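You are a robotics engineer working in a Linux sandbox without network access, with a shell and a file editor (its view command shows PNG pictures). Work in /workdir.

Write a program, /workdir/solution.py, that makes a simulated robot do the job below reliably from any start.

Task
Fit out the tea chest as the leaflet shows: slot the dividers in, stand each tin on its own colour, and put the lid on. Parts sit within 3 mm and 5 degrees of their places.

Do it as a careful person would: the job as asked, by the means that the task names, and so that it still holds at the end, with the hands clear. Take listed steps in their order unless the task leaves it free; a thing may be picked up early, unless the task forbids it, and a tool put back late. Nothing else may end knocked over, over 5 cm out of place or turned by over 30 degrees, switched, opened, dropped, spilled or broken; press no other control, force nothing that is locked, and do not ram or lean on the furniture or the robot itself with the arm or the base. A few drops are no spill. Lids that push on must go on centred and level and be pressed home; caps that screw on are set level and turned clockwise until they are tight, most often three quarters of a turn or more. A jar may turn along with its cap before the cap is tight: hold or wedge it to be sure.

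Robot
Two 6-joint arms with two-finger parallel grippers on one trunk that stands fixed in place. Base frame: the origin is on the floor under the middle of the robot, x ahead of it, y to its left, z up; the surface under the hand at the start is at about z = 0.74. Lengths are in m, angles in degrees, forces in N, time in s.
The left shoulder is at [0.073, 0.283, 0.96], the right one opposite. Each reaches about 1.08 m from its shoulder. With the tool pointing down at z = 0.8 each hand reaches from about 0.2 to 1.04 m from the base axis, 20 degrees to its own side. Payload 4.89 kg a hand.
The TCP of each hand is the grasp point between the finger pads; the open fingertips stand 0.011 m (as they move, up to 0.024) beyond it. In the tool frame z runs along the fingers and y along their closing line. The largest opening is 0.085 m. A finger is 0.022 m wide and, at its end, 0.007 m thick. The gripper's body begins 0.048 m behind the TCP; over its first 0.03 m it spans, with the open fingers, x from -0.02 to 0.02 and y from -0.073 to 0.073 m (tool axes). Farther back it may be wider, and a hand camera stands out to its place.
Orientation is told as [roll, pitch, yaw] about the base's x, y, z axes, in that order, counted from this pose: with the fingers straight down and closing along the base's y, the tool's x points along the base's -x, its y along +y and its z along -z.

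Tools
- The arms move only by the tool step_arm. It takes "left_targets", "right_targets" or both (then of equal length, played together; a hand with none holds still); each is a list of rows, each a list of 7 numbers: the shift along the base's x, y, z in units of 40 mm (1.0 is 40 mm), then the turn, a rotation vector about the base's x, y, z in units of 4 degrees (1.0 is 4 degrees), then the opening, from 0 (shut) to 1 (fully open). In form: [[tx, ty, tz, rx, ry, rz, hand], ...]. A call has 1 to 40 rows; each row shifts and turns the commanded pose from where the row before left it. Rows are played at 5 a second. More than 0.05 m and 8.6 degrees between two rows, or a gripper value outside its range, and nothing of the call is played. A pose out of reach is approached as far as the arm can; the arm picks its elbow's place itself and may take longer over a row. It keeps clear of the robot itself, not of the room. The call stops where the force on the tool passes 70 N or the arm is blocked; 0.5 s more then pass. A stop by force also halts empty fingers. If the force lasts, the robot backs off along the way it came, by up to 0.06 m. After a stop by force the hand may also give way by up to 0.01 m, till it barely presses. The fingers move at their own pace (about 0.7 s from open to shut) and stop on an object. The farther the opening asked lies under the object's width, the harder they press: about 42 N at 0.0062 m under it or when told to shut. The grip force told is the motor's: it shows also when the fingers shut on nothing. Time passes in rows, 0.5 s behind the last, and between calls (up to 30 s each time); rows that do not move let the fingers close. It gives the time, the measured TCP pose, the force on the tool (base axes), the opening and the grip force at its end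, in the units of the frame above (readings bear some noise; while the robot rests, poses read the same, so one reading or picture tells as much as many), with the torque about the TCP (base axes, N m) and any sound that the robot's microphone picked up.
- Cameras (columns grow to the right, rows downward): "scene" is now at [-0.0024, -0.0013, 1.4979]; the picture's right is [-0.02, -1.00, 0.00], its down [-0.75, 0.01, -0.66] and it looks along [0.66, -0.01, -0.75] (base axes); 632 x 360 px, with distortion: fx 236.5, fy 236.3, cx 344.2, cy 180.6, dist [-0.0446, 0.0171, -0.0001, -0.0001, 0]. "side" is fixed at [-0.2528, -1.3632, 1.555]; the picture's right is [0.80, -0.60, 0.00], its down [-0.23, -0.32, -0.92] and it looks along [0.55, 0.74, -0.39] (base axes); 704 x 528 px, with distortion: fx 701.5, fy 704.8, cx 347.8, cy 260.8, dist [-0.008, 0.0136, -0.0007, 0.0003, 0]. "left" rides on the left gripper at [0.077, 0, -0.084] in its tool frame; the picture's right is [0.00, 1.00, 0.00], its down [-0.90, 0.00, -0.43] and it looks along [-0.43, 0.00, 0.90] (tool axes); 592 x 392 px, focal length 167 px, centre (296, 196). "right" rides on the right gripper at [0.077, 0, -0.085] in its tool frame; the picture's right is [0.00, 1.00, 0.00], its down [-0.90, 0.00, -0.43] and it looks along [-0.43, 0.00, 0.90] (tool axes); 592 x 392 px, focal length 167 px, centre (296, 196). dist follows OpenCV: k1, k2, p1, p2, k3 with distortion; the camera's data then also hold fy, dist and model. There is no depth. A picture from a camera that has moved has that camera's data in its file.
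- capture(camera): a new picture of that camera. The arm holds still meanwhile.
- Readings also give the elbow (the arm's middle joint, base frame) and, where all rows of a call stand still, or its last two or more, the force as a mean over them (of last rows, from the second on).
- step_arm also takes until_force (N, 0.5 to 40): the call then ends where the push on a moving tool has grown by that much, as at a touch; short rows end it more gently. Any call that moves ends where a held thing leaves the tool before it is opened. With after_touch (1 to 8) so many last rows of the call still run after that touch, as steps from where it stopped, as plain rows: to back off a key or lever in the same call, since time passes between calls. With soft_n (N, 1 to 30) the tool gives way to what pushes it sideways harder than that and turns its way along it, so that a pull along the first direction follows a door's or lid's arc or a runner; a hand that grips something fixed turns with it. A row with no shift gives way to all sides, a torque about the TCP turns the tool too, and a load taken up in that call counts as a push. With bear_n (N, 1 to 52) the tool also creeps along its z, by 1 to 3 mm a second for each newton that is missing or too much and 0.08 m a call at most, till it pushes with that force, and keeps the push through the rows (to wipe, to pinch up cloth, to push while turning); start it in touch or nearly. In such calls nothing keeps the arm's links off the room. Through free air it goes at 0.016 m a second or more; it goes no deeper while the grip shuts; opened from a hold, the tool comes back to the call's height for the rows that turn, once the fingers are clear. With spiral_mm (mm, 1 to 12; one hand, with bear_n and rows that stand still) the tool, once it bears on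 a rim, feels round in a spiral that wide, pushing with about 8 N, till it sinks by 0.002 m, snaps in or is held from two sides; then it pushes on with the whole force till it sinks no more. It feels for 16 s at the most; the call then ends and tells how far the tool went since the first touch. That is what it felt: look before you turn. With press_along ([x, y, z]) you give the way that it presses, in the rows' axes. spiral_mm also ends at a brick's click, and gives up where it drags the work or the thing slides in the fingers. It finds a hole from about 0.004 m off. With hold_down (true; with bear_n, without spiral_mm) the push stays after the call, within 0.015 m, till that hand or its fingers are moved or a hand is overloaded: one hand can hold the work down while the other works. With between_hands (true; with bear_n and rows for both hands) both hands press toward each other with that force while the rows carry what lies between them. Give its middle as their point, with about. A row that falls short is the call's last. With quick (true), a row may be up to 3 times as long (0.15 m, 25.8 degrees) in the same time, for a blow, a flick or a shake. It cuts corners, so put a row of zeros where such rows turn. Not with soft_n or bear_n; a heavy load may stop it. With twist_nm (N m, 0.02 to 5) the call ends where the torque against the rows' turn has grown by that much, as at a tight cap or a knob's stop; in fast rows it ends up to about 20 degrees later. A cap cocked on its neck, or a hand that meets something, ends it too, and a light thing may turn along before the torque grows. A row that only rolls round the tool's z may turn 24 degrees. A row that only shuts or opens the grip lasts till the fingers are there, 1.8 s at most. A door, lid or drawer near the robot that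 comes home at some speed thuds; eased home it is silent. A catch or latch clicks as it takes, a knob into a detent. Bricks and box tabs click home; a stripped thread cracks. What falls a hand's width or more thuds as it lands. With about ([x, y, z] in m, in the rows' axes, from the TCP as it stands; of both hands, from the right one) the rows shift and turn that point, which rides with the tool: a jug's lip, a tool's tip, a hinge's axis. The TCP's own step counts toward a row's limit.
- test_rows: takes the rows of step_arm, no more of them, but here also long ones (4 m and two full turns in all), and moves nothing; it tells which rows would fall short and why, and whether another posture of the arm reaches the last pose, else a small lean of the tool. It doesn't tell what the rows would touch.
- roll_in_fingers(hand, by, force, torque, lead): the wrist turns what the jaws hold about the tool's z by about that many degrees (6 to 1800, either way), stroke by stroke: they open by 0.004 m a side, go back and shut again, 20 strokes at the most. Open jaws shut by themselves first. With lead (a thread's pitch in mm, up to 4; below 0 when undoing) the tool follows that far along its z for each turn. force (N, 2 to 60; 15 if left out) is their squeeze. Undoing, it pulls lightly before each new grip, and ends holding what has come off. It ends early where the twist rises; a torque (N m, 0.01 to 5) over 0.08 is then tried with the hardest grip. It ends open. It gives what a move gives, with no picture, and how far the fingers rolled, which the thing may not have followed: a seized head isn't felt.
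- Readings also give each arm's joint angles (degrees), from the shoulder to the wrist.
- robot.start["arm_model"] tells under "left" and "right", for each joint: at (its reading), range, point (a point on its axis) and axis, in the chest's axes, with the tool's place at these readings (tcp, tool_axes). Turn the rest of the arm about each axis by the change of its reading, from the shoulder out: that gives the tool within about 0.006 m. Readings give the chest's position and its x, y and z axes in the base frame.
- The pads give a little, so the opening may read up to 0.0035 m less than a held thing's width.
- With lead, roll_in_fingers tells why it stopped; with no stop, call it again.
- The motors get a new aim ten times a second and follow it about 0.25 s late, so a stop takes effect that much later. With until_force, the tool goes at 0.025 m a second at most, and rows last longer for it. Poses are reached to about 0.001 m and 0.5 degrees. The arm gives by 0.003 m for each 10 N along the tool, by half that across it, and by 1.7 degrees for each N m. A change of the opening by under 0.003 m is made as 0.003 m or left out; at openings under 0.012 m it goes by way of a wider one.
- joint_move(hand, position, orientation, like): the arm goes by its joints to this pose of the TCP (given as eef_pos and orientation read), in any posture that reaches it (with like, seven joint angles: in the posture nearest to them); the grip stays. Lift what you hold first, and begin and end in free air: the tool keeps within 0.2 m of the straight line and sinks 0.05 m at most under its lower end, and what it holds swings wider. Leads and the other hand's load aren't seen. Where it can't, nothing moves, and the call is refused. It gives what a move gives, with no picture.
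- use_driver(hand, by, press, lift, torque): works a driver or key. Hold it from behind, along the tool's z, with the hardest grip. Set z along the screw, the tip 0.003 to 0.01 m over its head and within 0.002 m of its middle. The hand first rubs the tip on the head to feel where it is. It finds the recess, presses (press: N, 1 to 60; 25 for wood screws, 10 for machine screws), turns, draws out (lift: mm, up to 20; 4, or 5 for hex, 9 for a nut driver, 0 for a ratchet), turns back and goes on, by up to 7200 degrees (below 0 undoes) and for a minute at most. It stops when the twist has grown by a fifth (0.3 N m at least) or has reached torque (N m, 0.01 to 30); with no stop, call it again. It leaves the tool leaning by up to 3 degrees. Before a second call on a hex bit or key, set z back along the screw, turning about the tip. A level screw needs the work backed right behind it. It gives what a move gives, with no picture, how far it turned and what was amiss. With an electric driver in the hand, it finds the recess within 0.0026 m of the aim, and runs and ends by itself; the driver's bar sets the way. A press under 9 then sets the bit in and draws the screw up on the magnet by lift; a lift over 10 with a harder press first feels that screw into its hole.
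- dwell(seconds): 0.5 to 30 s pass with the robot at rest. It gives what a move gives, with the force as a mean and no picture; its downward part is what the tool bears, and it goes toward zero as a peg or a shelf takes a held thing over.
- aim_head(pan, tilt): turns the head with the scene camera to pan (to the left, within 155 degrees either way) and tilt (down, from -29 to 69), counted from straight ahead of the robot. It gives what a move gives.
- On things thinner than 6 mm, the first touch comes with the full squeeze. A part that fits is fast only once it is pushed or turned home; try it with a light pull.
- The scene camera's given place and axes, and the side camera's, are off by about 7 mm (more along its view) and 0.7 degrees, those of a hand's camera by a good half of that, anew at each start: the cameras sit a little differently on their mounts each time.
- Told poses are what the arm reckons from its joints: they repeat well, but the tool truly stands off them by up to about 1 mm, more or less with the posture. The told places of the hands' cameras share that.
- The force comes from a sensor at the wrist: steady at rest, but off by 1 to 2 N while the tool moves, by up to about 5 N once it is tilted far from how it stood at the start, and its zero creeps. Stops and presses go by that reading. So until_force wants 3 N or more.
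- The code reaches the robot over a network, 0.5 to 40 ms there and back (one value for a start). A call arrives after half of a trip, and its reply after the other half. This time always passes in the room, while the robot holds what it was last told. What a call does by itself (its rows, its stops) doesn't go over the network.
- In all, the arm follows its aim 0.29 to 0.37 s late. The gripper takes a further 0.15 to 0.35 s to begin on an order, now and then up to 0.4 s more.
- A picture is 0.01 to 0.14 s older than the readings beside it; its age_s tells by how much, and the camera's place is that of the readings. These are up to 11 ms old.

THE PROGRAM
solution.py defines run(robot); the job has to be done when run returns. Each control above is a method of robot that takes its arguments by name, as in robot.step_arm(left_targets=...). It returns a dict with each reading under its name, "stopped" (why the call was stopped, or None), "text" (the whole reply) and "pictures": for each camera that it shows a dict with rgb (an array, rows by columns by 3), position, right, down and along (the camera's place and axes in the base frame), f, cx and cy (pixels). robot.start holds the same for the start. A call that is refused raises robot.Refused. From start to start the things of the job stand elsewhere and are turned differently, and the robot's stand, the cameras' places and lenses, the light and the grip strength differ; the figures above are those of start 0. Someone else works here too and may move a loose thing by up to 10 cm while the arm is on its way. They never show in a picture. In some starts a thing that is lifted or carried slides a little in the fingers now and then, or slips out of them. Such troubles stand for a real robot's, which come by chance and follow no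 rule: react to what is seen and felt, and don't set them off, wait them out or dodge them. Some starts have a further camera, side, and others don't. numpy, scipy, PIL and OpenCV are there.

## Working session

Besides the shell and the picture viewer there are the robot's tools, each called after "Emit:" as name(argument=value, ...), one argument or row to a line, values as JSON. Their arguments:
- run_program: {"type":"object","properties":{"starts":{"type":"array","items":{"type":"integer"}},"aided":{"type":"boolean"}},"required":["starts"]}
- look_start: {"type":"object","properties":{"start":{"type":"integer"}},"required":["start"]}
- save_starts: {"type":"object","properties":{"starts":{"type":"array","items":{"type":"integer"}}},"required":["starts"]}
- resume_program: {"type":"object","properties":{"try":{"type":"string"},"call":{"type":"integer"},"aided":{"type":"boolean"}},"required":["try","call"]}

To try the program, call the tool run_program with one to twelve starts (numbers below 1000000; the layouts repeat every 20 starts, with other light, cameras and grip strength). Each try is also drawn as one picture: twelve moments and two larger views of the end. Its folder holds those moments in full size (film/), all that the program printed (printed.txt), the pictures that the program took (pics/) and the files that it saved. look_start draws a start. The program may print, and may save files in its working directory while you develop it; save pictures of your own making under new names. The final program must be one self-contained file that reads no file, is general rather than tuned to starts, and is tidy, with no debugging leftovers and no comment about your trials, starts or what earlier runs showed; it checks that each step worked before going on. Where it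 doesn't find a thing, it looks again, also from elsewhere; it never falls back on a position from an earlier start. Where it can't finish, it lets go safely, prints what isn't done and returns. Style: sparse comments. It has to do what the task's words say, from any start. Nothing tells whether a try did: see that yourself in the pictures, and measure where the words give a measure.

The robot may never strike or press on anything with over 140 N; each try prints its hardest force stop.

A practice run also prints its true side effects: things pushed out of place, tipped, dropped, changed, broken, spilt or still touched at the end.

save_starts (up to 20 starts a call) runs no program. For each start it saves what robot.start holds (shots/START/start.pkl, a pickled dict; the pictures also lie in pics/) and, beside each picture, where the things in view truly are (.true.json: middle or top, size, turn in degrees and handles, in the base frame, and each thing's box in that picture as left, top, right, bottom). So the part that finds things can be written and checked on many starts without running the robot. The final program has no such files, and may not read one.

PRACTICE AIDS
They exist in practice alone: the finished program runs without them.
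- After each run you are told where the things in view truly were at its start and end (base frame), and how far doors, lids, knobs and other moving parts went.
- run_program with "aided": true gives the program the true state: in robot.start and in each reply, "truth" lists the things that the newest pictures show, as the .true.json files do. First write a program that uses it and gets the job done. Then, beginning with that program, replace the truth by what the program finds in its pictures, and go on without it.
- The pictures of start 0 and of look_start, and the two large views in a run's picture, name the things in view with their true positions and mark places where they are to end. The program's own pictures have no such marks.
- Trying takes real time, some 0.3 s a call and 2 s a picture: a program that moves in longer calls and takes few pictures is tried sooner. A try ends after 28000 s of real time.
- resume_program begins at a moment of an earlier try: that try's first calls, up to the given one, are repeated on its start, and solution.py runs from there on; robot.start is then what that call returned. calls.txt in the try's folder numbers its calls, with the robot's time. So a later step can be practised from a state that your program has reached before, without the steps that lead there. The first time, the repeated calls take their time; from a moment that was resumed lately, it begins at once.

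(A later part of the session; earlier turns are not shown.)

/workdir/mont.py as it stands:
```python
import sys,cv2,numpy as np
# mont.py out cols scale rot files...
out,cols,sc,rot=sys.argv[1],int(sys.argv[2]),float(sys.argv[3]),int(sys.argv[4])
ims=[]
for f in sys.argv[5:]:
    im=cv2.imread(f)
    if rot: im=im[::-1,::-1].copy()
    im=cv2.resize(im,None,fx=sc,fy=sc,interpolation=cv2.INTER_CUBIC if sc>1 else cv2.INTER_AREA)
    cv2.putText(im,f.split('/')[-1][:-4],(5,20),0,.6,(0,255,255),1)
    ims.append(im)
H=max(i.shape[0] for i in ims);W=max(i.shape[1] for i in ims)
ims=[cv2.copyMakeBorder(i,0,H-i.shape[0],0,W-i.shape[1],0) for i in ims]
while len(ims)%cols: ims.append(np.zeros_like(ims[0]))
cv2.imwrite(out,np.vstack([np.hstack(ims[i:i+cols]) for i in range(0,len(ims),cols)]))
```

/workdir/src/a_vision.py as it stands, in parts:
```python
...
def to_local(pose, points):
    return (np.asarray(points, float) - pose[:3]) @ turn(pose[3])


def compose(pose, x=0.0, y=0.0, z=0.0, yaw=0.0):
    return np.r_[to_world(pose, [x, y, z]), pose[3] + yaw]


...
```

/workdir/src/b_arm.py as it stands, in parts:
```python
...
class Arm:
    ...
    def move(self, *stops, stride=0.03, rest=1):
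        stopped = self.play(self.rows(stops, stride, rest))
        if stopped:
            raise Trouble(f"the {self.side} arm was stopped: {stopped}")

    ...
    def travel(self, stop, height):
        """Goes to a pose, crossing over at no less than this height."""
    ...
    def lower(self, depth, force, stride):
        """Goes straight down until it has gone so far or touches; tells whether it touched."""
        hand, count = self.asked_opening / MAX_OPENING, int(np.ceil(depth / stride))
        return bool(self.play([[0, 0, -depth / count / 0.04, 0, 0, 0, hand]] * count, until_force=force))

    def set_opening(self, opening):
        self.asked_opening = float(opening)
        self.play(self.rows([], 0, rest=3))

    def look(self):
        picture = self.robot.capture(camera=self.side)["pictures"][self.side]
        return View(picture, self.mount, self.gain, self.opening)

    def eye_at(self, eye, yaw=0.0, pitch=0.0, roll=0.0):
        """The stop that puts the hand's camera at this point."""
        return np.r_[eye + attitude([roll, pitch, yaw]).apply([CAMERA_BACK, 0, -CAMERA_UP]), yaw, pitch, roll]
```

```bash
cd /workdir; cut -c1-210 runs/004_start1/printed.txt | sed -n '1,200p' | grep -v '^   [0-9] \|^   [12][0-9] ' | head -75; ls runs/004_start1/pics | grep png | tr '\n' ' '
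```

```text
[3 9s] calib view [  0.6523   0.084    0.7424 -89.9222] 0.9522 0.9796
[5 13s] calib view [  0.6521   0.0851   0.7425 -89.9365] 0.915 0.9917
[7 16s] calib view [  0.6528   0.084    0.7423 -89.9559] 0.9489 0.9958
[9 19s] calib view [  0.6511   0.0832   0.7424 -89.9157] 0.9569 0.9835
[11 23s] calib view [  0.6515   0.0839   0.7426 -89.9415] 0.9606 0.9644
[11 23s] mount [ 0.0013 -0.0031  0.0017  0.3356  0.1928  0.3585] [  0.6513   0.0844   0.7399 -89.6673] 0.9867 [0.9345 0.9681 0.9966]
[19 38s] calib view [  0.6436   0.0838   0.7597 -90.0389] 0.9512 0.9918
[21 41s] calib view [  0.647    0.077    0.7603 -90.0584] 0.9184 0.9698
[23 44s] calib view [  0.6492   0.0837   0.7606 -89.9881] 0.9448 0.9746
[25 48s] calib view [  0.6487   0.0895   0.7598 -90.0329] 0.9483 0.983
[27 51s] calib view [  0.6368   0.0842   0.7558 -90.1341] 0.918 1.0
[27 51s] mount [-0.002  -0.0021  0.0206 -0.1194 -0.4213  0.3206] [  0.6502   0.083    0.7403 -89.5906] 0.9612 [1.2475 1.2959 1.4086]
[30 59s] lid [   0.6557   -0.3015    0.7443 -100.5   ] 0.7952 (array([   0.6561,   -0.3016,    0.7443, -100.1165]), np.float64(0.9110169491525424))
[30 59s] rack [ 0.6822 -0.156   0.7443 -9.    ] 0.9439
   31 r 6r [0.722, -0.1556, 0.9102] [0.1, -0.1, 0.0] w 0.0851 0.0 F [0.9, 0.0, -0.3] [0.0, 0.11, 0.01]
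[32 65s] divider coarse [ 0.6882 -0.129   0.7443 -9.    ] 0.9293
   33 r 6r [0.6879, -0.1295, 0.8193] [-0.3, -0.1, -8.9] w 0.0155 0.1 F [0.0, -0.2, 0.2] [0.01, 0.0, 0.02]
[34 68s] divider fine [  0.6882  -0.1279   0.7443 -10.1748] 0.7416 (array([  0.688 ,  -0.1278,   0.7433, -10.2   ]), np.float64(0.797752808988764))
   35 r 2r [0.6877, -0.1275, 0.8061] [0.2, 0.0, -10.5] w 0.0155 0.1 F [0.8, 0.3, -0.1] [-0.06, 0.11, 0.02]
   36 r 3r [0.6887, -0.1275, 0.8061] [0.2, 0.0, -10.0] w 0.0155 0.0 F [0.3, 0.2, -0.1] [-0.04, 0.03, 0.02]
   37 r 3r [0.6879, -0.1283, 0.8061] [-0.3, -0.1, -10.0] w 0.0155 0.0 F [0.2, 0.3, -0.4] [-0.06, 0.02, 0.01]
   38 r 3r [0.6886, -0.1284, 0.8067] [0.2, 0.0, -10.5] w 0.0155 0.0 F [-0.2, 0.1, 0.0] [-0.02, -0.03, 0.0]
   39 r 6r [0.6888, -0.1283, 0.7811] [0.2, 0.0, -10.5] w 0.0155 0.0 F [0.0, -0.2, 0.2] [0.01, 0.01, 0.01]
   40 r 3r [0.6877, -0.1271, 0.7801] [-0.3, -0.1, -10.0] w 0.0155 0.0 F [0.3, -0.1, 0.4] [0.0, 0.03, 0.01]
   41 r 3r [0.6891, -0.1283, 0.78] [0.1, 0.5, -10.0] w 0.0155 0.0 F [-0.2, 0.2, 0.1] [-0.03, -0.03, 0.01]
   42 r 3r [0.6878, -0.1275, 0.7804] [-0.3, -0.2, -10.5] w 0.0155 0.0 F [0.6, 0.2, 0.3] [-0.04, 0.08, 0.01]
   43 r 3r [0.6878, -0.1276, 0.7805] [-0.3, -0.2, -10.5] w 0.0041 20.6 F [0.7, -0.2, 0.2] [-0.01, 0.1, 0.01]
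[44 80s] held [ 0.0004 -0.0002 -0.0362]
   45 r 6r [0.6877, -0.1284, 0.8408] [0.2, -0.1, -10.0] w 0.0041 20.6 F [0.3, 0.2, -0.1] [-0.04, 0.04, 0.02]
   47 r 16r [0.6792, 0.0842, 0.8234] [0.0, 0.2, -89.6] w 0.0041 19.9 F [0.0, -0.1, 0.2] [-0.01, 0.0, 0.02]
[48 86s] in hand [ 0.0003 -0.0015 -0.0362] -0.0784 0.4286 (array([  0.678 ,   0.0795,   0.7995, -89.6601]), np.float64(0.4838709677419355))
[48 86s] chest [  0.6505   0.0828   0.7403 -89.6378] 1.0
   49 r 3r [0.6814, 0.0832, 0.8225] [0.0, -0.3, -89.6] w 0.0041 20.5 F [0.2, 0.0, 0.1] [-0.02, 0.02, 0.01]
   50 r 3r [0.6811, 0.0832, 0.8235] [0.0, 0.2, -89.6] w 0.0041 20.2 F [0.1, -0.2, -0.2] [0.0, 0.02, 0.01]
   51 r 3r [0.681, 0.0833, 0.8235] [0.0, 0.2, -89.6] w 0.0041 20.3 F [-0.1, 0.0, -0.2] [-0.03, 0.0, 0.01]
   53 r 12r [0.6811, 0.0833, 0.8183] [0.0, -0.2, -89.5] w 0.0041 20.5 F [-0.1, 0.0, 0.0] [-0.02, 0.06, 0.04] stopped in row 8 (right hand): the force on the tool changed by as much as was asked; the commanded p
   54 r 15r [0.6809, 0.0834, 0.8178] [0.0, -0.3, -89.5] w 0.0041 20.4 F [0.0, 0.3, 0.3] [-0.06, 0.07, 0.06] stopped in row 3 (right hand): the force on the tool changed by as much as was asked; the commanded po
[54 93s] short of home 0.0333
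   56 r 3r [0.6809, 0.0834, 0.8179] [0.0, -0.3, -89.5] w 0.0159 0.1 F [0.2, 0.1, 0.4] [-0.03, 0.03, 0.02]
   57 r 3r [0.6806, 0.0834, 0.8781] [-0.1, 0.2, -89.5] w 0.0159 0.0 F [0.4, 0.2, -0.1] [-0.04, 0.05, 0.01]
   59 r 14r [0.723, -0.1556, 0.9106] [0.0, 0.0, 0.0] w 0.0159 0.1 F [-0.1, 0.2, 0.1] [-0.03, 0.0, 0.02]
[60 99s] divider coarse [ 0.6672 -0.0975  0.7443 -9.    ] 0.7845
   61 r 7r [0.667, -0.0974, 0.8192] [0.0, 0.0, -8.9] w 0.0159 0.0 F [-0.1, -0.1, 0.1] [0.0, 0.0, 0.02]
[62 102s] divider fine [  0.6684  -0.0956   0.7443 -10.1049] 0.6854 (array([  0.6693,  -0.096 ,   0.7489, -10.0955]), np.float64(0.7752808988764045))
   63 r 2r [0.6686, -0.0955, 0.8056] [0.0, 0.1, -10.3] w 0.0159 0.1 F [0.6, 0.0, 0.3] [-0.01, 0.08, 0.01]
   64 r 3r [0.6684, -0.0955, 0.8069] [0.0, 0.1, -10.3] w 0.0159 0.0 F [-0.3, 0.1, 0.0] [-0.04, -0.04, 0.02]
   65 r 3r [0.6683, -0.0955, 0.8069] [0.0, 0.1, -9.8] w 0.0159 0.1 F [0.2, 0.1, 0.0] [-0.03, 0.03, 0.02]
   66 r 3r [0.6682, -0.0956, 0.806] [0.1, -0.4, -10.3] w 0.0159 0.0 F [0.3, 0.1, 0.1] [-0.02, 0.04, 0.01]
   67 r 6r [0.6685, -0.0962, 0.7798] [0.1, -0.4, -10.3] w 0.0159 0.1 F [0.3, -0.3, -0.1] [0.04, 0.03, 0.01]
   68 r 3r [0.6684, -0.095, 0.7809] [0.0, 0.1, -9.8] w 0.0159 0.1 F [0.1, 0.1, 0.2] [-0.03, 0.01, 0.0]
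   69 r 3r [0.6687, -0.0963, 0.7795] [0.0, 0.1, -10.3] w 0.0159 0.0 F [0.2, -0.1, -0.1] [0.0, 0.03, 0.01]
   70 r 3r [0.6676, -0.0952, 0.7806] [0.0, 0.1, -10.3] w 0.0159 0.1 F [0.3, 0.1, 0.4] [-0.02, 0.04, 0.0]
   71 r 3r [0.6675, -0.0955, 0.7806] [-0.1, 0.1, -10.0] w 0.0041 20.7 F [0.2, -0.9, -0.1] [-0.09, 0.05, -0.1]
[72 114s] held [ 0.0009  0.     -0.0363]
   73 r 6r [0.6691, -0.0952, 0.8401] [0.0, 0.0, -10.3] w 0.0041 20.1 F [-0.1, 0.1, -0.2] [-0.02, -0.01, -0.01]
   75 r 16r [0.6215, 0.0828, 0.8231] [0.1, 0.0, -89.3] w 0.0041 20.4 F [0.4, -0.2, 0.3] [0.02, 0.06, 0.01]
[76 120s] in hand [ 0.0031 -0.002  -0.0363] -0.2701 0.3429 (array([  0.6196,   0.0746,   0.8033, -89.8409]), np.float64(0.5555555555555556))
[76 120s] chest [  0.6502   0.0834   0.7403 -89.6195] 0.8586
   77 r 3r [0.6234, 0.0858, 0.8233] [0.1, 0.0, -89.3] w 0.0041 20.4 F [0.1, 0.2, -0.2] [-0.05, 0.0, 0.01]
   78 r 3r [0.6235, 0.087, 0.8231] [0.1, 0.0, -89.3] w 0.0041 20.0 F [-0.2, 0.2, -0.3] [-0.04, -0.03, 0.02]
   79 r 3r [0.6224, 0.0861, 0.8232] [0.1, 0.0, -89.3] w 0.0041 20.8 F [0.2, -0.1, -0.4] [0.01, 0.01, 0.01]
   81 r 12r [0.6226, 0.0865, 0.8122] [0.1, -0.4, -89.3] w 0.0041 20.5 F [0.4, 1.2, 2.0] [-0.19, 0.03, 0.02]
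   82 r 15r [0.6225, 0.0863, 0.7975] [0.1, -0.3, -89.3] w 0.0041 21.0 F [0.2, -0.6, 1.0] [0.13, 0.01, 0.01] stopped in row 10 (right hand): the force on the tool changed by as much as was asked; the commanded p
[82 130s] short of home 0.0129
   84 r 3r [0.6225, 0.0863, 0.7975] [0.1, -0.3, -89.3] w 0.0159 0.1 F [0.2, -0.3, 0.3] [0.02, 0.04, 0.03]
   85 r 3r [0.6226, 0.0864, 0.857] [-0.2, 0.2, -89.7] w 0.0159 0.1 F [0.0, -0.1, -0.2] [0.01, 0.0, -0.01]
   87 r 15r [0.7224, -0.1562, 0.9097] [-0.1, 0.1, 0.0] w 0.0159 0.1 F [0.0, 0.2, 0.3] [-0.03, 0.02, 0.02]
[88 136s] divider coarse [  0.6747  -0.1545   0.7443 -10.5   ] 0.9292
   89 r 6r [0.6743, -0.1542, 0.8202] [-0.1, 0.0, -10.3] w 0.0159 0.0 F [0.4, -0.4, 0.0] [0.04, 0.05, 0.02]
[90 139s] divider fine [  0.6744  -0.1539   0.7443 -10.1493] 0.8723 (array([  0.669 ,  -0.1531,   0.7526, -10.1453]), np.float64(0.8817204301075269))
   91 r 2r [0.6749, -0.1544, 0.8063] [0.4, -0.3, -10.3] w 0.0159 0.1 F [0.1, -0.1, -0.1] [0.0, 0.0, 0.02]
   92 r 3r [0.6744, -0.1536, 0.8061] [-0.3, 0.2, -10.4] w 0.0159 0.1 F [0.2, -0.3, -0.1] [0.04, 0.03, 0.02]
   93 r 3r [0.6743, -0.1536, 0.8062] [0.2, -0.2, -10.0] w 0.0159 0.0 F [0.5, 0.3, -0.2] [-0.05, 0.07, 0.01]
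   94 r 6r [0.6746, -0.1536, 0.7805] [0.2, -0.2, -10.0] w 0.0159 0.1 F [-0.1, 0.1, 0.1] [-0.02, -0.02, 0.01]
   95 r 3r [0.6746, -0.1538, 0.7806] [0.1, -0.2, -10.1] w 0.0041 20.1 F [0.1, -0.2, 0.1] [-0.13, 0.03, -0.05]
000_left.png 000_right.png 000_scene.png 000_side.png 004_left.png 007_left.png 009_left.png 012_left.png 014_left.png 018_left.png 020_left.png 024_right.png 027_right.png 029_right.png 032_right.png 034_right.png 038_right.png 041_right.png 043_right.png 055_right.png 058_right.png 060_right.png 065_left.png 069_right.png 072_right.png 075_right.png 077_right.png 089_right.png 092_right.png 094_right.png 099_left.png 103_right.png 106_right.png 108_right.png 111_right.png 117_right.png 120_right.png 122_right.png 126_left.png 130_right.png 133_right.png 136_right.png 138_right.png 
```

```bash
cd /workdir; P=runs/004_start1/pics; python3 mont.py v/a.png 3 1.08 1 $P/043_right.png $P/055_right.png $P/058_right.png $P/060_right.png $P/065_left.png $P/072_right.png $P/075_right.png $P/077_right.png $P/126_left.png
```

```text
(no output)
```

View /workdir/v/a.png

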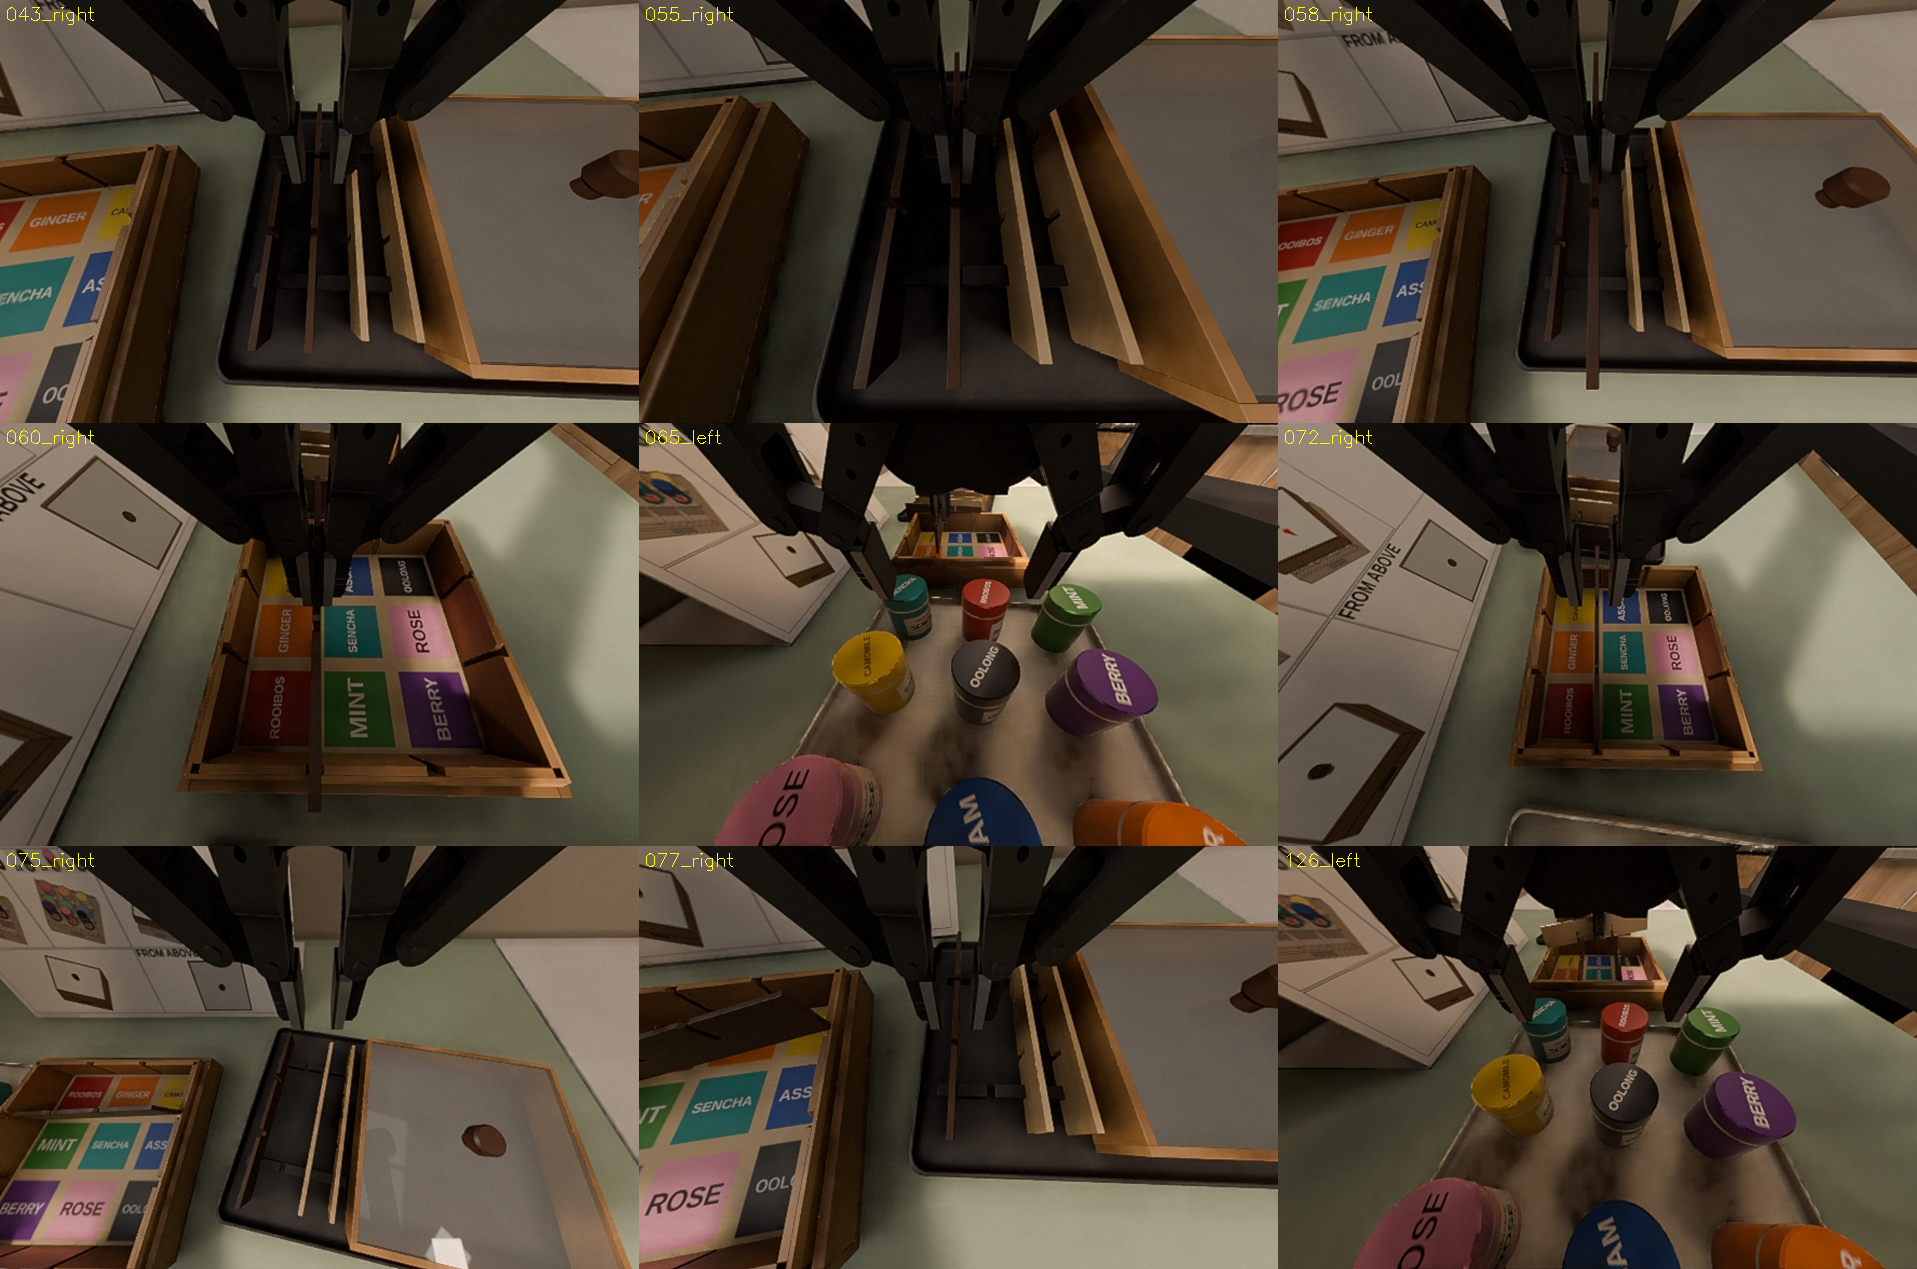

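```bash
cd /workdir; cat > solution.py <<'E'
import numpy as np
def run(robot):
    def go(row,n=1,rest=1):
        o=robot.step_arm(right_targets=[row+[1.0]]*n+[[0,0,0,0,0,0,1.0]]*rest)
        return o
    o=go([0,0,-0.75,0,0,0],5,3)
    for ax,st in ((0,0.0002/0.04),(1,0.0002/0.04),(2,0.0002/0.04),(3,0.1/4),(4,0.1/4),(5,0.1/4)):
        base=np.r_[np.array(o['right_eef_pos'])*1000,o['right_orientation']]
        out=[]
        for sg in [1]*12+[-1]*12:
            r=[0.0]*6; r[ax]=sg*st
            o=go(r)
            out.append(np.r_[np.array(o['right_eef_pos'])*1000,o['right_orientation']]-base)
        print('axis',ax)
        for k in range(6):
            c=np.array(out)[:,k]
            if k==ax or abs(c).max()>0.15: print('  ',k,' '.join(f'{v:.1f}' for v in c))
E
```

```text
(no output)
```

Emit:
run_program(
  starts=[1],
  aided=true,
)

```text
start 1: the program ran to its end; ended at 154 s after 145 calls; force stops 0; side effects: none; picture: runs/005_start1/film.png
truly, at the start (base frame, m): tea chest middle [0.65, 0.083, 0.761], turned -90.0 degrees; long divider middle [0.693, -0.101, 0.76], turned -11.0 degrees; short divider middle [0.683, -0.156, 0.76], turned -11.0 degrees; long divider middle [0.688, -0.128, 0.76], turned -11.0 degrees; short divider middle [0.678, -0.183, 0.76], turned -11.0 degrees; rooibos tin middle [0.627, 0.276, 0.772], turned -104.0 degrees; ginger tin middle [0.565, 0.439, 0.772], turned -121.0 degrees; camomile tin middle [0.712, 0.346, 0.772], turned -70.0 degrees; mint tin middle [0.549, 0.284, 0.772], turned -87.0 degrees; sencha tin middle [0.705, 0.269, 0.772], turned -121.0 degrees; assam tin middle [0.642, 0.432, 0.772], turned -70.0 degrees; berry tin middle [0.557, 0.362, 0.772], turned -104.0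 degrees; rose tin middle [0.72, 0.424, 0.772], turned -87.0 degrees; oolong tin middle [0.635, 0.354, 0.772], turned -121.0 degrees; glazed lid middle [0.655, -0.302, 0.776], turned -101.0 degrees; cream tray middle [0.635, 0.354, 0.747], turned -96.0 degrees
truly, at the end (base frame, m): tea chest middle [0.65, 0.083, 0.761], turned -90.0 degrees; long divider middle [0.693, -0.101, 0.76], turned -11.0 degrees; short divider middle [0.683, -0.156, 0.76], turned -11.0 degrees; long divider middle [0.688, -0.128, 0.76], turned -11.0 degrees; short divider middle [0.678, -0.183, 0.76], turned -11.0 degrees; rooibos tin middle [0.627, 0.276, 0.772], turned -104.0 degrees; ginger tin middle [0.565, 0.439, 0.772], turned -121.0 degrees; camomile tin middle [0.712, 0.346, 0.772], turned -70.0 degrees; mint tin middle [0.549, 0.284, 0.772], turned -87.0 degrees; sencha tin middle [0.705, 0.269, 0.772], turned -121.0 degrees; assam tin middle [0.642, 0.432, 0.772], turned -70.0 degrees; berry tin middle [0.557, 0.362, 0.772], turned -104.0 degrees; rose tin middle [0.72, 0.424, 0.772], turned -87.0 degrees; oolong tin middle [0.635, 0.354, 0.772], turned -121.0 degrees; glazed lid middle [0.655, -0.302, 0.776], turned -101.0 degrees; black tray middle [0.666, -0.243, 0.747], turned -101.0 degrees
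axis 0
   0 0.0 0.0 0.0 1.1 1.0 1.0 1.0 1.0 2.1 2.1 2.1 2.1 2.1 2.1 2.1 2.1 2.1 1.1 1.1 1.1 1.1 1.1 0.1 0.1
   1 0.1 0.1 0.0 0.3 0.3 0.3 0.3 0.3 0.0 0.1 0.1 0.1 0.1 0.1 0.1 0.1 0.1 0.1 0.1 0.1 0.1 0.1 0.2 0.2
   2 0.0 0.0 0.0 0.0 0.0 0.0 0.0 0.0 0.0 0.0 0.0 0.0 0.0 0.0 0.0 0.0 0.0 0.2 0.1 0.1 0.1 0.2 0.3 0.2
axis 1
   0 0.0 0.0 0.0 0.2 0.2 0.2 0.2 0.0 0.0 0.0 0.0 0.0 0.0 0.0 0.0 0.0 0.0 -0.1 -0.1 -0.1 -0.1 -0.1 -0.1 -0.1
   1 0.0 0.0 0.0 0.4 0.4 0.4 0.4 1.6 1.5 1.5 1.5 1.5 1.5 1.5 1.5 1.5 1.5 0.5 0.6 0.5 0.6 0.6 -0.5 -0.5
   2 0.1 0.1 0.0 0.0 0.1 0.1 0.1 -0.1 0.0 0.0 0.0 0.0 0.0 0.0 0.0 0.0 0.0 0.0 0.0 0.0 0.0 0.0 0.2 0.1
axis 2
   0 0.0 0.0 0.2 0.2 0.2 0.2 0.2 0.1 0.1 0.1 0.1 0.3 0.3 0.1 0.1 0.1 0.1 0.1 0.1 0.1 0.1 0.1 0.1 0.1
   1 0.0 0.1 -0.1 -0.1 -0.1 -0.1 0.0 0.2 0.2 0.2 0.2 0.2 0.2 0.2 0.2 0.2 0.2 0.2 0.2 0.2 0.2 0.2 0.2 0.2
   2 0.1 0.1 1.0 1.0 1.0 1.0 1.0 1.8 1.8 1.8 1.8 2.8 2.7 1.8 2.0 1.9 1.9 1.0 1.0 1.0 1.1 1.1 0.0 0.1
axis 3
   1 0.0 0.0 0.0 -0.1 -0.1 -0.1 -0.1 -0.1 -0.2 -0.2 -0.2 -0.2 -0.2 -0.2 -0.2 -0.2 -0.2 0.0 -0.1 -0.1 -0.1 -0.1 0.0 0.0
   3 0.0 0.0 0.0 0.5 0.5 0.5 0.5 0.5 1.0 1.0 1.0 1.0 1.0 1.0 1.0 1.0 1.0 0.5 0.5 0.5 0.5 0.5 0.0 0.0
axis 4
   0 -0.1 0.0 0.0 0.1 0.0 0.0 0.0 0.0 0.2 0.1 0.1 0.1 0.1 0.1 0.1 0.1 0.1 0.0 0.0 0.0 0.0 0.0 -0.1 -0.1
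   2 0.0 0.0 0.0 0.1 0.1 0.1 0.1 0.1 0.0 0.1 0.1 0.1 0.1 0.1 0.1 0.1 0.1 0.2 0.1 0.1 0.1 0.1 0.2 0.1
   4 0.0 0.0 0.0 0.5 0.5 0.5 0.5 0.5 1.0 1.0 1.0 1.0 1.0 1.0 1.0 1.0 1.0 0.4 0.5 0.5 0.5 0.5 0.0 0.0
axis 5
   5 0.0 0.0 0.0 0.5 0.5 0.5 0.5 0.5 1.0 1.0 1.0 1.0 1.0 1.0 1.0 1.0 0.5 0.5 0.5 0.5 0.5 0.0 0.0 0.0
```

```bash
cd /workdir; cat src/a_vision.py src/b_arm.py > solution.py; cat >> solution.py <<'E'
def run(robot):
    L,R=Arm(robot,'left'),Arm(robot,'right')
    R.move([0.45,-0.1,1.0,0],[0.45,-0.1,0.78,0])
    for w in (0.085,0.058,0.044,0.016,0.004):
        R.set_opening(w)
        R.move([0.45,-0.1,0.77,0])
        R.lower(0.03,4,0.001); print(w,R.opening,R.position,R.force,R.position[2]-0.74)
        R.move([0.45,-0.1,0.78,0])
    R.set_opening(0.016)
    R.move([0.693,-0.101,0.9,-10.2],[0.693,-0.101,0.78,-10.2]); R.set_opening(0); R.move([0.693,-0.101,0.95,-10.2])
    R.move([0.6,0.0,0.98,0])
    L.move([0.6,0.35,1.0,0],[0.6,0.35,1.0,-90],L.eye_at(np.array([0.6,0.3,0.96]),-90,-55),L.eye_at(np.array([0.6,0.2,0.96]),-90,-55)); L.look()
    L.move(L.eye_at(np.array([0.6,0.35,0.96]),-90,-55))
    R.move([0.6,0.0,0.98,90])
    L.move(L.eye_at(np.array([0.6,0.2,0.96]),-90,-55)); L.look()
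    L.move(L.eye_at(np.array([0.6,0.35,0.96]),-90,-55))
    R.move([0.6,0.0,0.98,0])
    L.move(L.eye_at(np.array([0.69,0.25,0.96]),-90,-55),L.eye_at(np.array([0.69,0.13,0.96]),-90,-55)); L.look()
E
```

```text
(no output)
```

Emit:
run_program(
  starts=[1],
  aided=true,
)

```text
start 1: the program ran to its end; ended at 71 s after 36 calls; force stops 0; side effects: chest long0 is still touched; picture: runs/006_start1/film.png
truly, at the start (base frame, m): tea chest middle [0.65, 0.083, 0.761], turned -90.0 degrees; long divider middle [0.693, -0.101, 0.76], turned -11.0 degrees; short divider middle [0.683, -0.156, 0.76], turned -11.0 degrees; long divider middle [0.688, -0.128, 0.76], turned -11.0 degrees; short divider middle [0.678, -0.183, 0.76], turned -11.0 degrees; rooibos tin middle [0.627, 0.276, 0.772], turned -104.0 degrees; ginger tin middle [0.565, 0.439, 0.772], turned -121.0 degrees; camomile tin middle [0.712, 0.346, 0.772], turned -70.0 degrees; mint tin middle [0.549, 0.284, 0.772], turned -87.0 degrees; sencha tin middle [0.705, 0.269, 0.772], turned -121.0 degrees; assam tin middle [0.642, 0.432, 0.772], turned -70.0 degrees; berry tin middle [0.557, 0.362, 0.772], turned -104.0 degrees; rose tin middle [0.72, 0.424, 0.772], turned -87.0 degrees; oolong tin middle [0.635, 0.354, 0.772], turned -121.0 degrees; glazed lid middle [0.655, -0.302, 0.776], turned -101.0 degrees; cream tray middle [0.635, 0.354, 0.747], turned -96.0 degrees
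truly, at the end (base frame, m): tea chest middle [0.65, 0.083, 0.761], turned -90.0 degrees; long divider middle [0.6, 0.0, 0.96], turned 0.0 degrees; short divider middle [0.683, -0.156, 0.76], turned -11.0 degrees; long divider middle [0.688, -0.128, 0.76], turned -11.0 degrees; short divider middle [0.678, -0.183, 0.76], turned -11.0 degrees; rooibos tin middle [0.627, 0.276, 0.772], turned -104.0 degrees; ginger tin middle [0.565, 0.439, 0.772], turned -121.0 degrees; camomile tin middle [0.712, 0.346, 0.772], turned -70.0 degrees; mint tin middle [0.549, 0.284, 0.772], turned -87.0 degrees; sencha tin middle [0.705, 0.269, 0.772], turned -121.0 degrees; assam tin middle [0.642, 0.432, 0.772], turned -70.0 degrees; berry tin middle [0.557, 0.362, 0.772], turned -104.0 degrees; rose tin middle [0.72, 0.424, 0.772], turned -87.0 degrees; oolong tin middle [0.635, 0.354, 0.772], turned -121.0 degrees; glazed lid middle [0.655, -0.302, 0.776], turned -101.0 degrees; leaflet middle [0.93, 0.085, 0.873], turned -90.0 degrees
0.085 0.0851 [ 0.4505 -0.1001  0.751 ] [0.4 0.3 0.8] 0.01100000000000001
0.058 0.0581 [ 0.4508 -0.1002  0.7594] [ 0.2 -1.1  1.4] 0.019399999999999973
0.044 0.0444 [ 0.4504 -0.0998  0.762 ] [ 0.6 -0.3  0.5] 0.02200000000000002
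0.016 0.0163 [ 0.4499 -0.1007  0.7643] [ 0.5 -0.1  0.7] 0.02429999999999999
0.004 0.0048 [ 0.4499 -0.0996  0.7642] [0.9 0.  0.2] 0.0242
```

```bash
cd /workdir; python3 - <<'E'
import cv2,glob,numpy as np
fs=sorted(glob.glob('runs/006_start1/pics/*left.png'))[1:]
a=[cv2.resize((255*(cv2.imread(f)[::-1,::-1][110:310,170:420]/255.)**.55).astype(np.uint8),None,fx=2.5,fy=2.5,interpolation=cv2.INTER_CUBIC) for f in fs]
cv2.imwrite('v/a.png',np.hstack(a))
E
```

```text
(no output)
```

View /workdir/v/a.png

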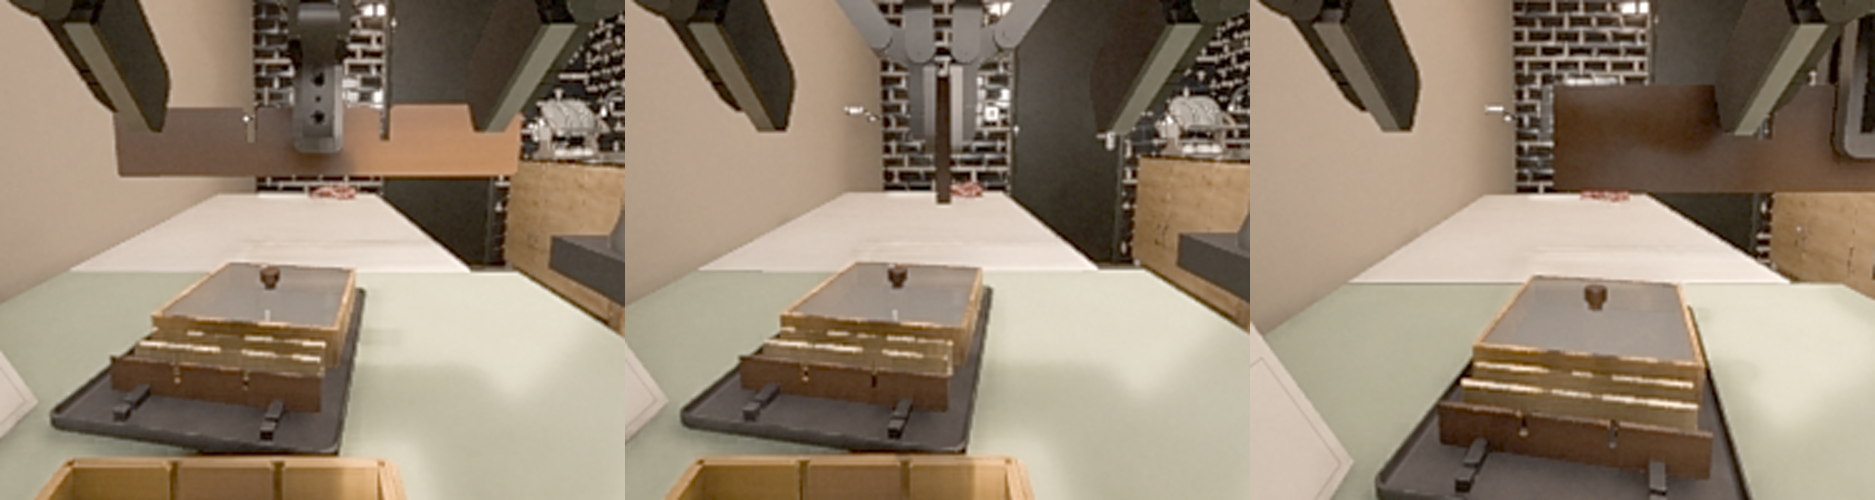

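```bash
cd /workdir; cat src/a_vision.py src/b_arm.py > solution.py; cat >> solution.py <<'E'
def run(robot):
    L,R=Arm(robot,'left'),Arm(robot,'right')
    lid=np.array([0.6561,-0.3016,0.744,-10.12])
    R.set_opening(0.016)
    for d in (6,7,8,9,10,11,12,13,14,15,16):
        p=compose(lid,-0.099-0.008-d*0.001,0,0.039+0.0243+0.003,90)
        R.travel(p,0.81)
        R.lower(0.022,4,0.0015)
        q=to_local(lid,R.position)
        print(d,'room',round((-q[0]-0.099-R.opening/2)*1e3,1),'tip below top',round((0.039+0.0243-q[2])*1e3,1),R.force)
        R.move(p)
E
```

```text
(no output)
```

Emit:
run_program(
  starts=[1],
  aided=true,
)

```text
start 1: the program ran to its end; ended at 60 s after 34 calls; force stops 0; side effects: none; picture: runs/007_start1/film.png
truly, at the start (base frame, m): tea chest middle [0.65, 0.083, 0.761], turned -90.0 degrees; long divider middle [0.693, -0.101, 0.76], turned -11.0 degrees; short divider middle [0.683, -0.156, 0.76], turned -11.0 degrees; long divider middle [0.688, -0.128, 0.76], turned -11.0 degrees; short divider middle [0.678, -0.183, 0.76], turned -11.0 degrees; rooibos tin middle [0.627, 0.276, 0.772], turned -104.0 degrees; ginger tin middle [0.565, 0.439, 0.772], turned -121.0 degrees; camomile tin middle [0.712, 0.346, 0.772], turned -70.0 degrees; mint tin middle [0.549, 0.284, 0.772], turned -87.0 degrees; sencha tin middle [0.705, 0.269, 0.772], turned -121.0 degrees; assam tin middle [0.642, 0.432, 0.772], turned -70.0 degrees; berry tin middle [0.557, 0.362, 0.772], turned -104.0 degrees; rose tin middle [0.72, 0.424, 0.772], turned -87.0 degrees; oolong tin middle [0.635, 0.354, 0.772], turned -121.0 degrees; glazed lid middle [0.655, -0.302, 0.776], turned -101.0 degrees; cream tray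 middle [0.635, 0.354, 0.747], turned -96.0 degrees
truly, at the end (base frame, m): tea chest middle [0.65, 0.083, 0.761], turned -90.0 degrees; long divider middle [0.693, -0.101, 0.76], turned -11.0 degrees; short divider middle [0.683, -0.156, 0.76], turned -11.0 degrees; long divider middle [0.688, -0.128, 0.76], turned -11.0 degrees; short divider middle [0.678, -0.183, 0.76], turned -11.0 degrees; rooibos tin middle [0.627, 0.276, 0.772], turned -104.0 degrees; ginger tin middle [0.565, 0.439, 0.772], turned -121.0 degrees; camomile tin middle [0.712, 0.346, 0.772], turned -70.0 degrees; mint tin middle [0.549, 0.284, 0.772], turned -87.0 degrees; sencha tin middle [0.705, 0.269, 0.772], turned -121.0 degrees; assam tin middle [0.642, 0.432, 0.772], turned -70.0 degrees; berry tin middle [0.557, 0.362, 0.772], turned -104.0 degrees; rose tin middle [0.72, 0.424, 0.772], turned -87.0 degrees; oolong tin middle [0.635, 0.354, 0.772], turned -121.0 degrees; glazed lid middle [0.657, -0.303, 0.776], turned -100.0 degrees; black tray middle [0.666, -0.243, 0.747], turned -101.0 degrees
6 room 6.7 tip below top 4.7 [-1.3  0.5  1.1]
7 room 6.2 tip below top 4.7 [0.5 0.2 0.6]
8 room 7.8 tip below top 4.7 [0.6 0.1 0.6]
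9 room 8.8 tip below top 4.9 [0.  0.  0.2]
10 room 9.7 tip below top 5.0 [0.2 0.  0.4]
11 room 11.3 tip below top 7.2 [-0.2  0.2 -0.1]
12 room 11.5 tip below top 7.4 [-0.6  0.2  0.5]
13 room 13.0 tip below top 19.3 [ 0.2 -0.2  0.1]
14 room 13.5 tip below top 19.8 [ 0.5 -0.3  0.1]
15 room 14.3 tip below top 19.3 [0.5 0.1 0.2]
16 room 15.2 tip below top 18.9 [0.3 0.  0. ]
```

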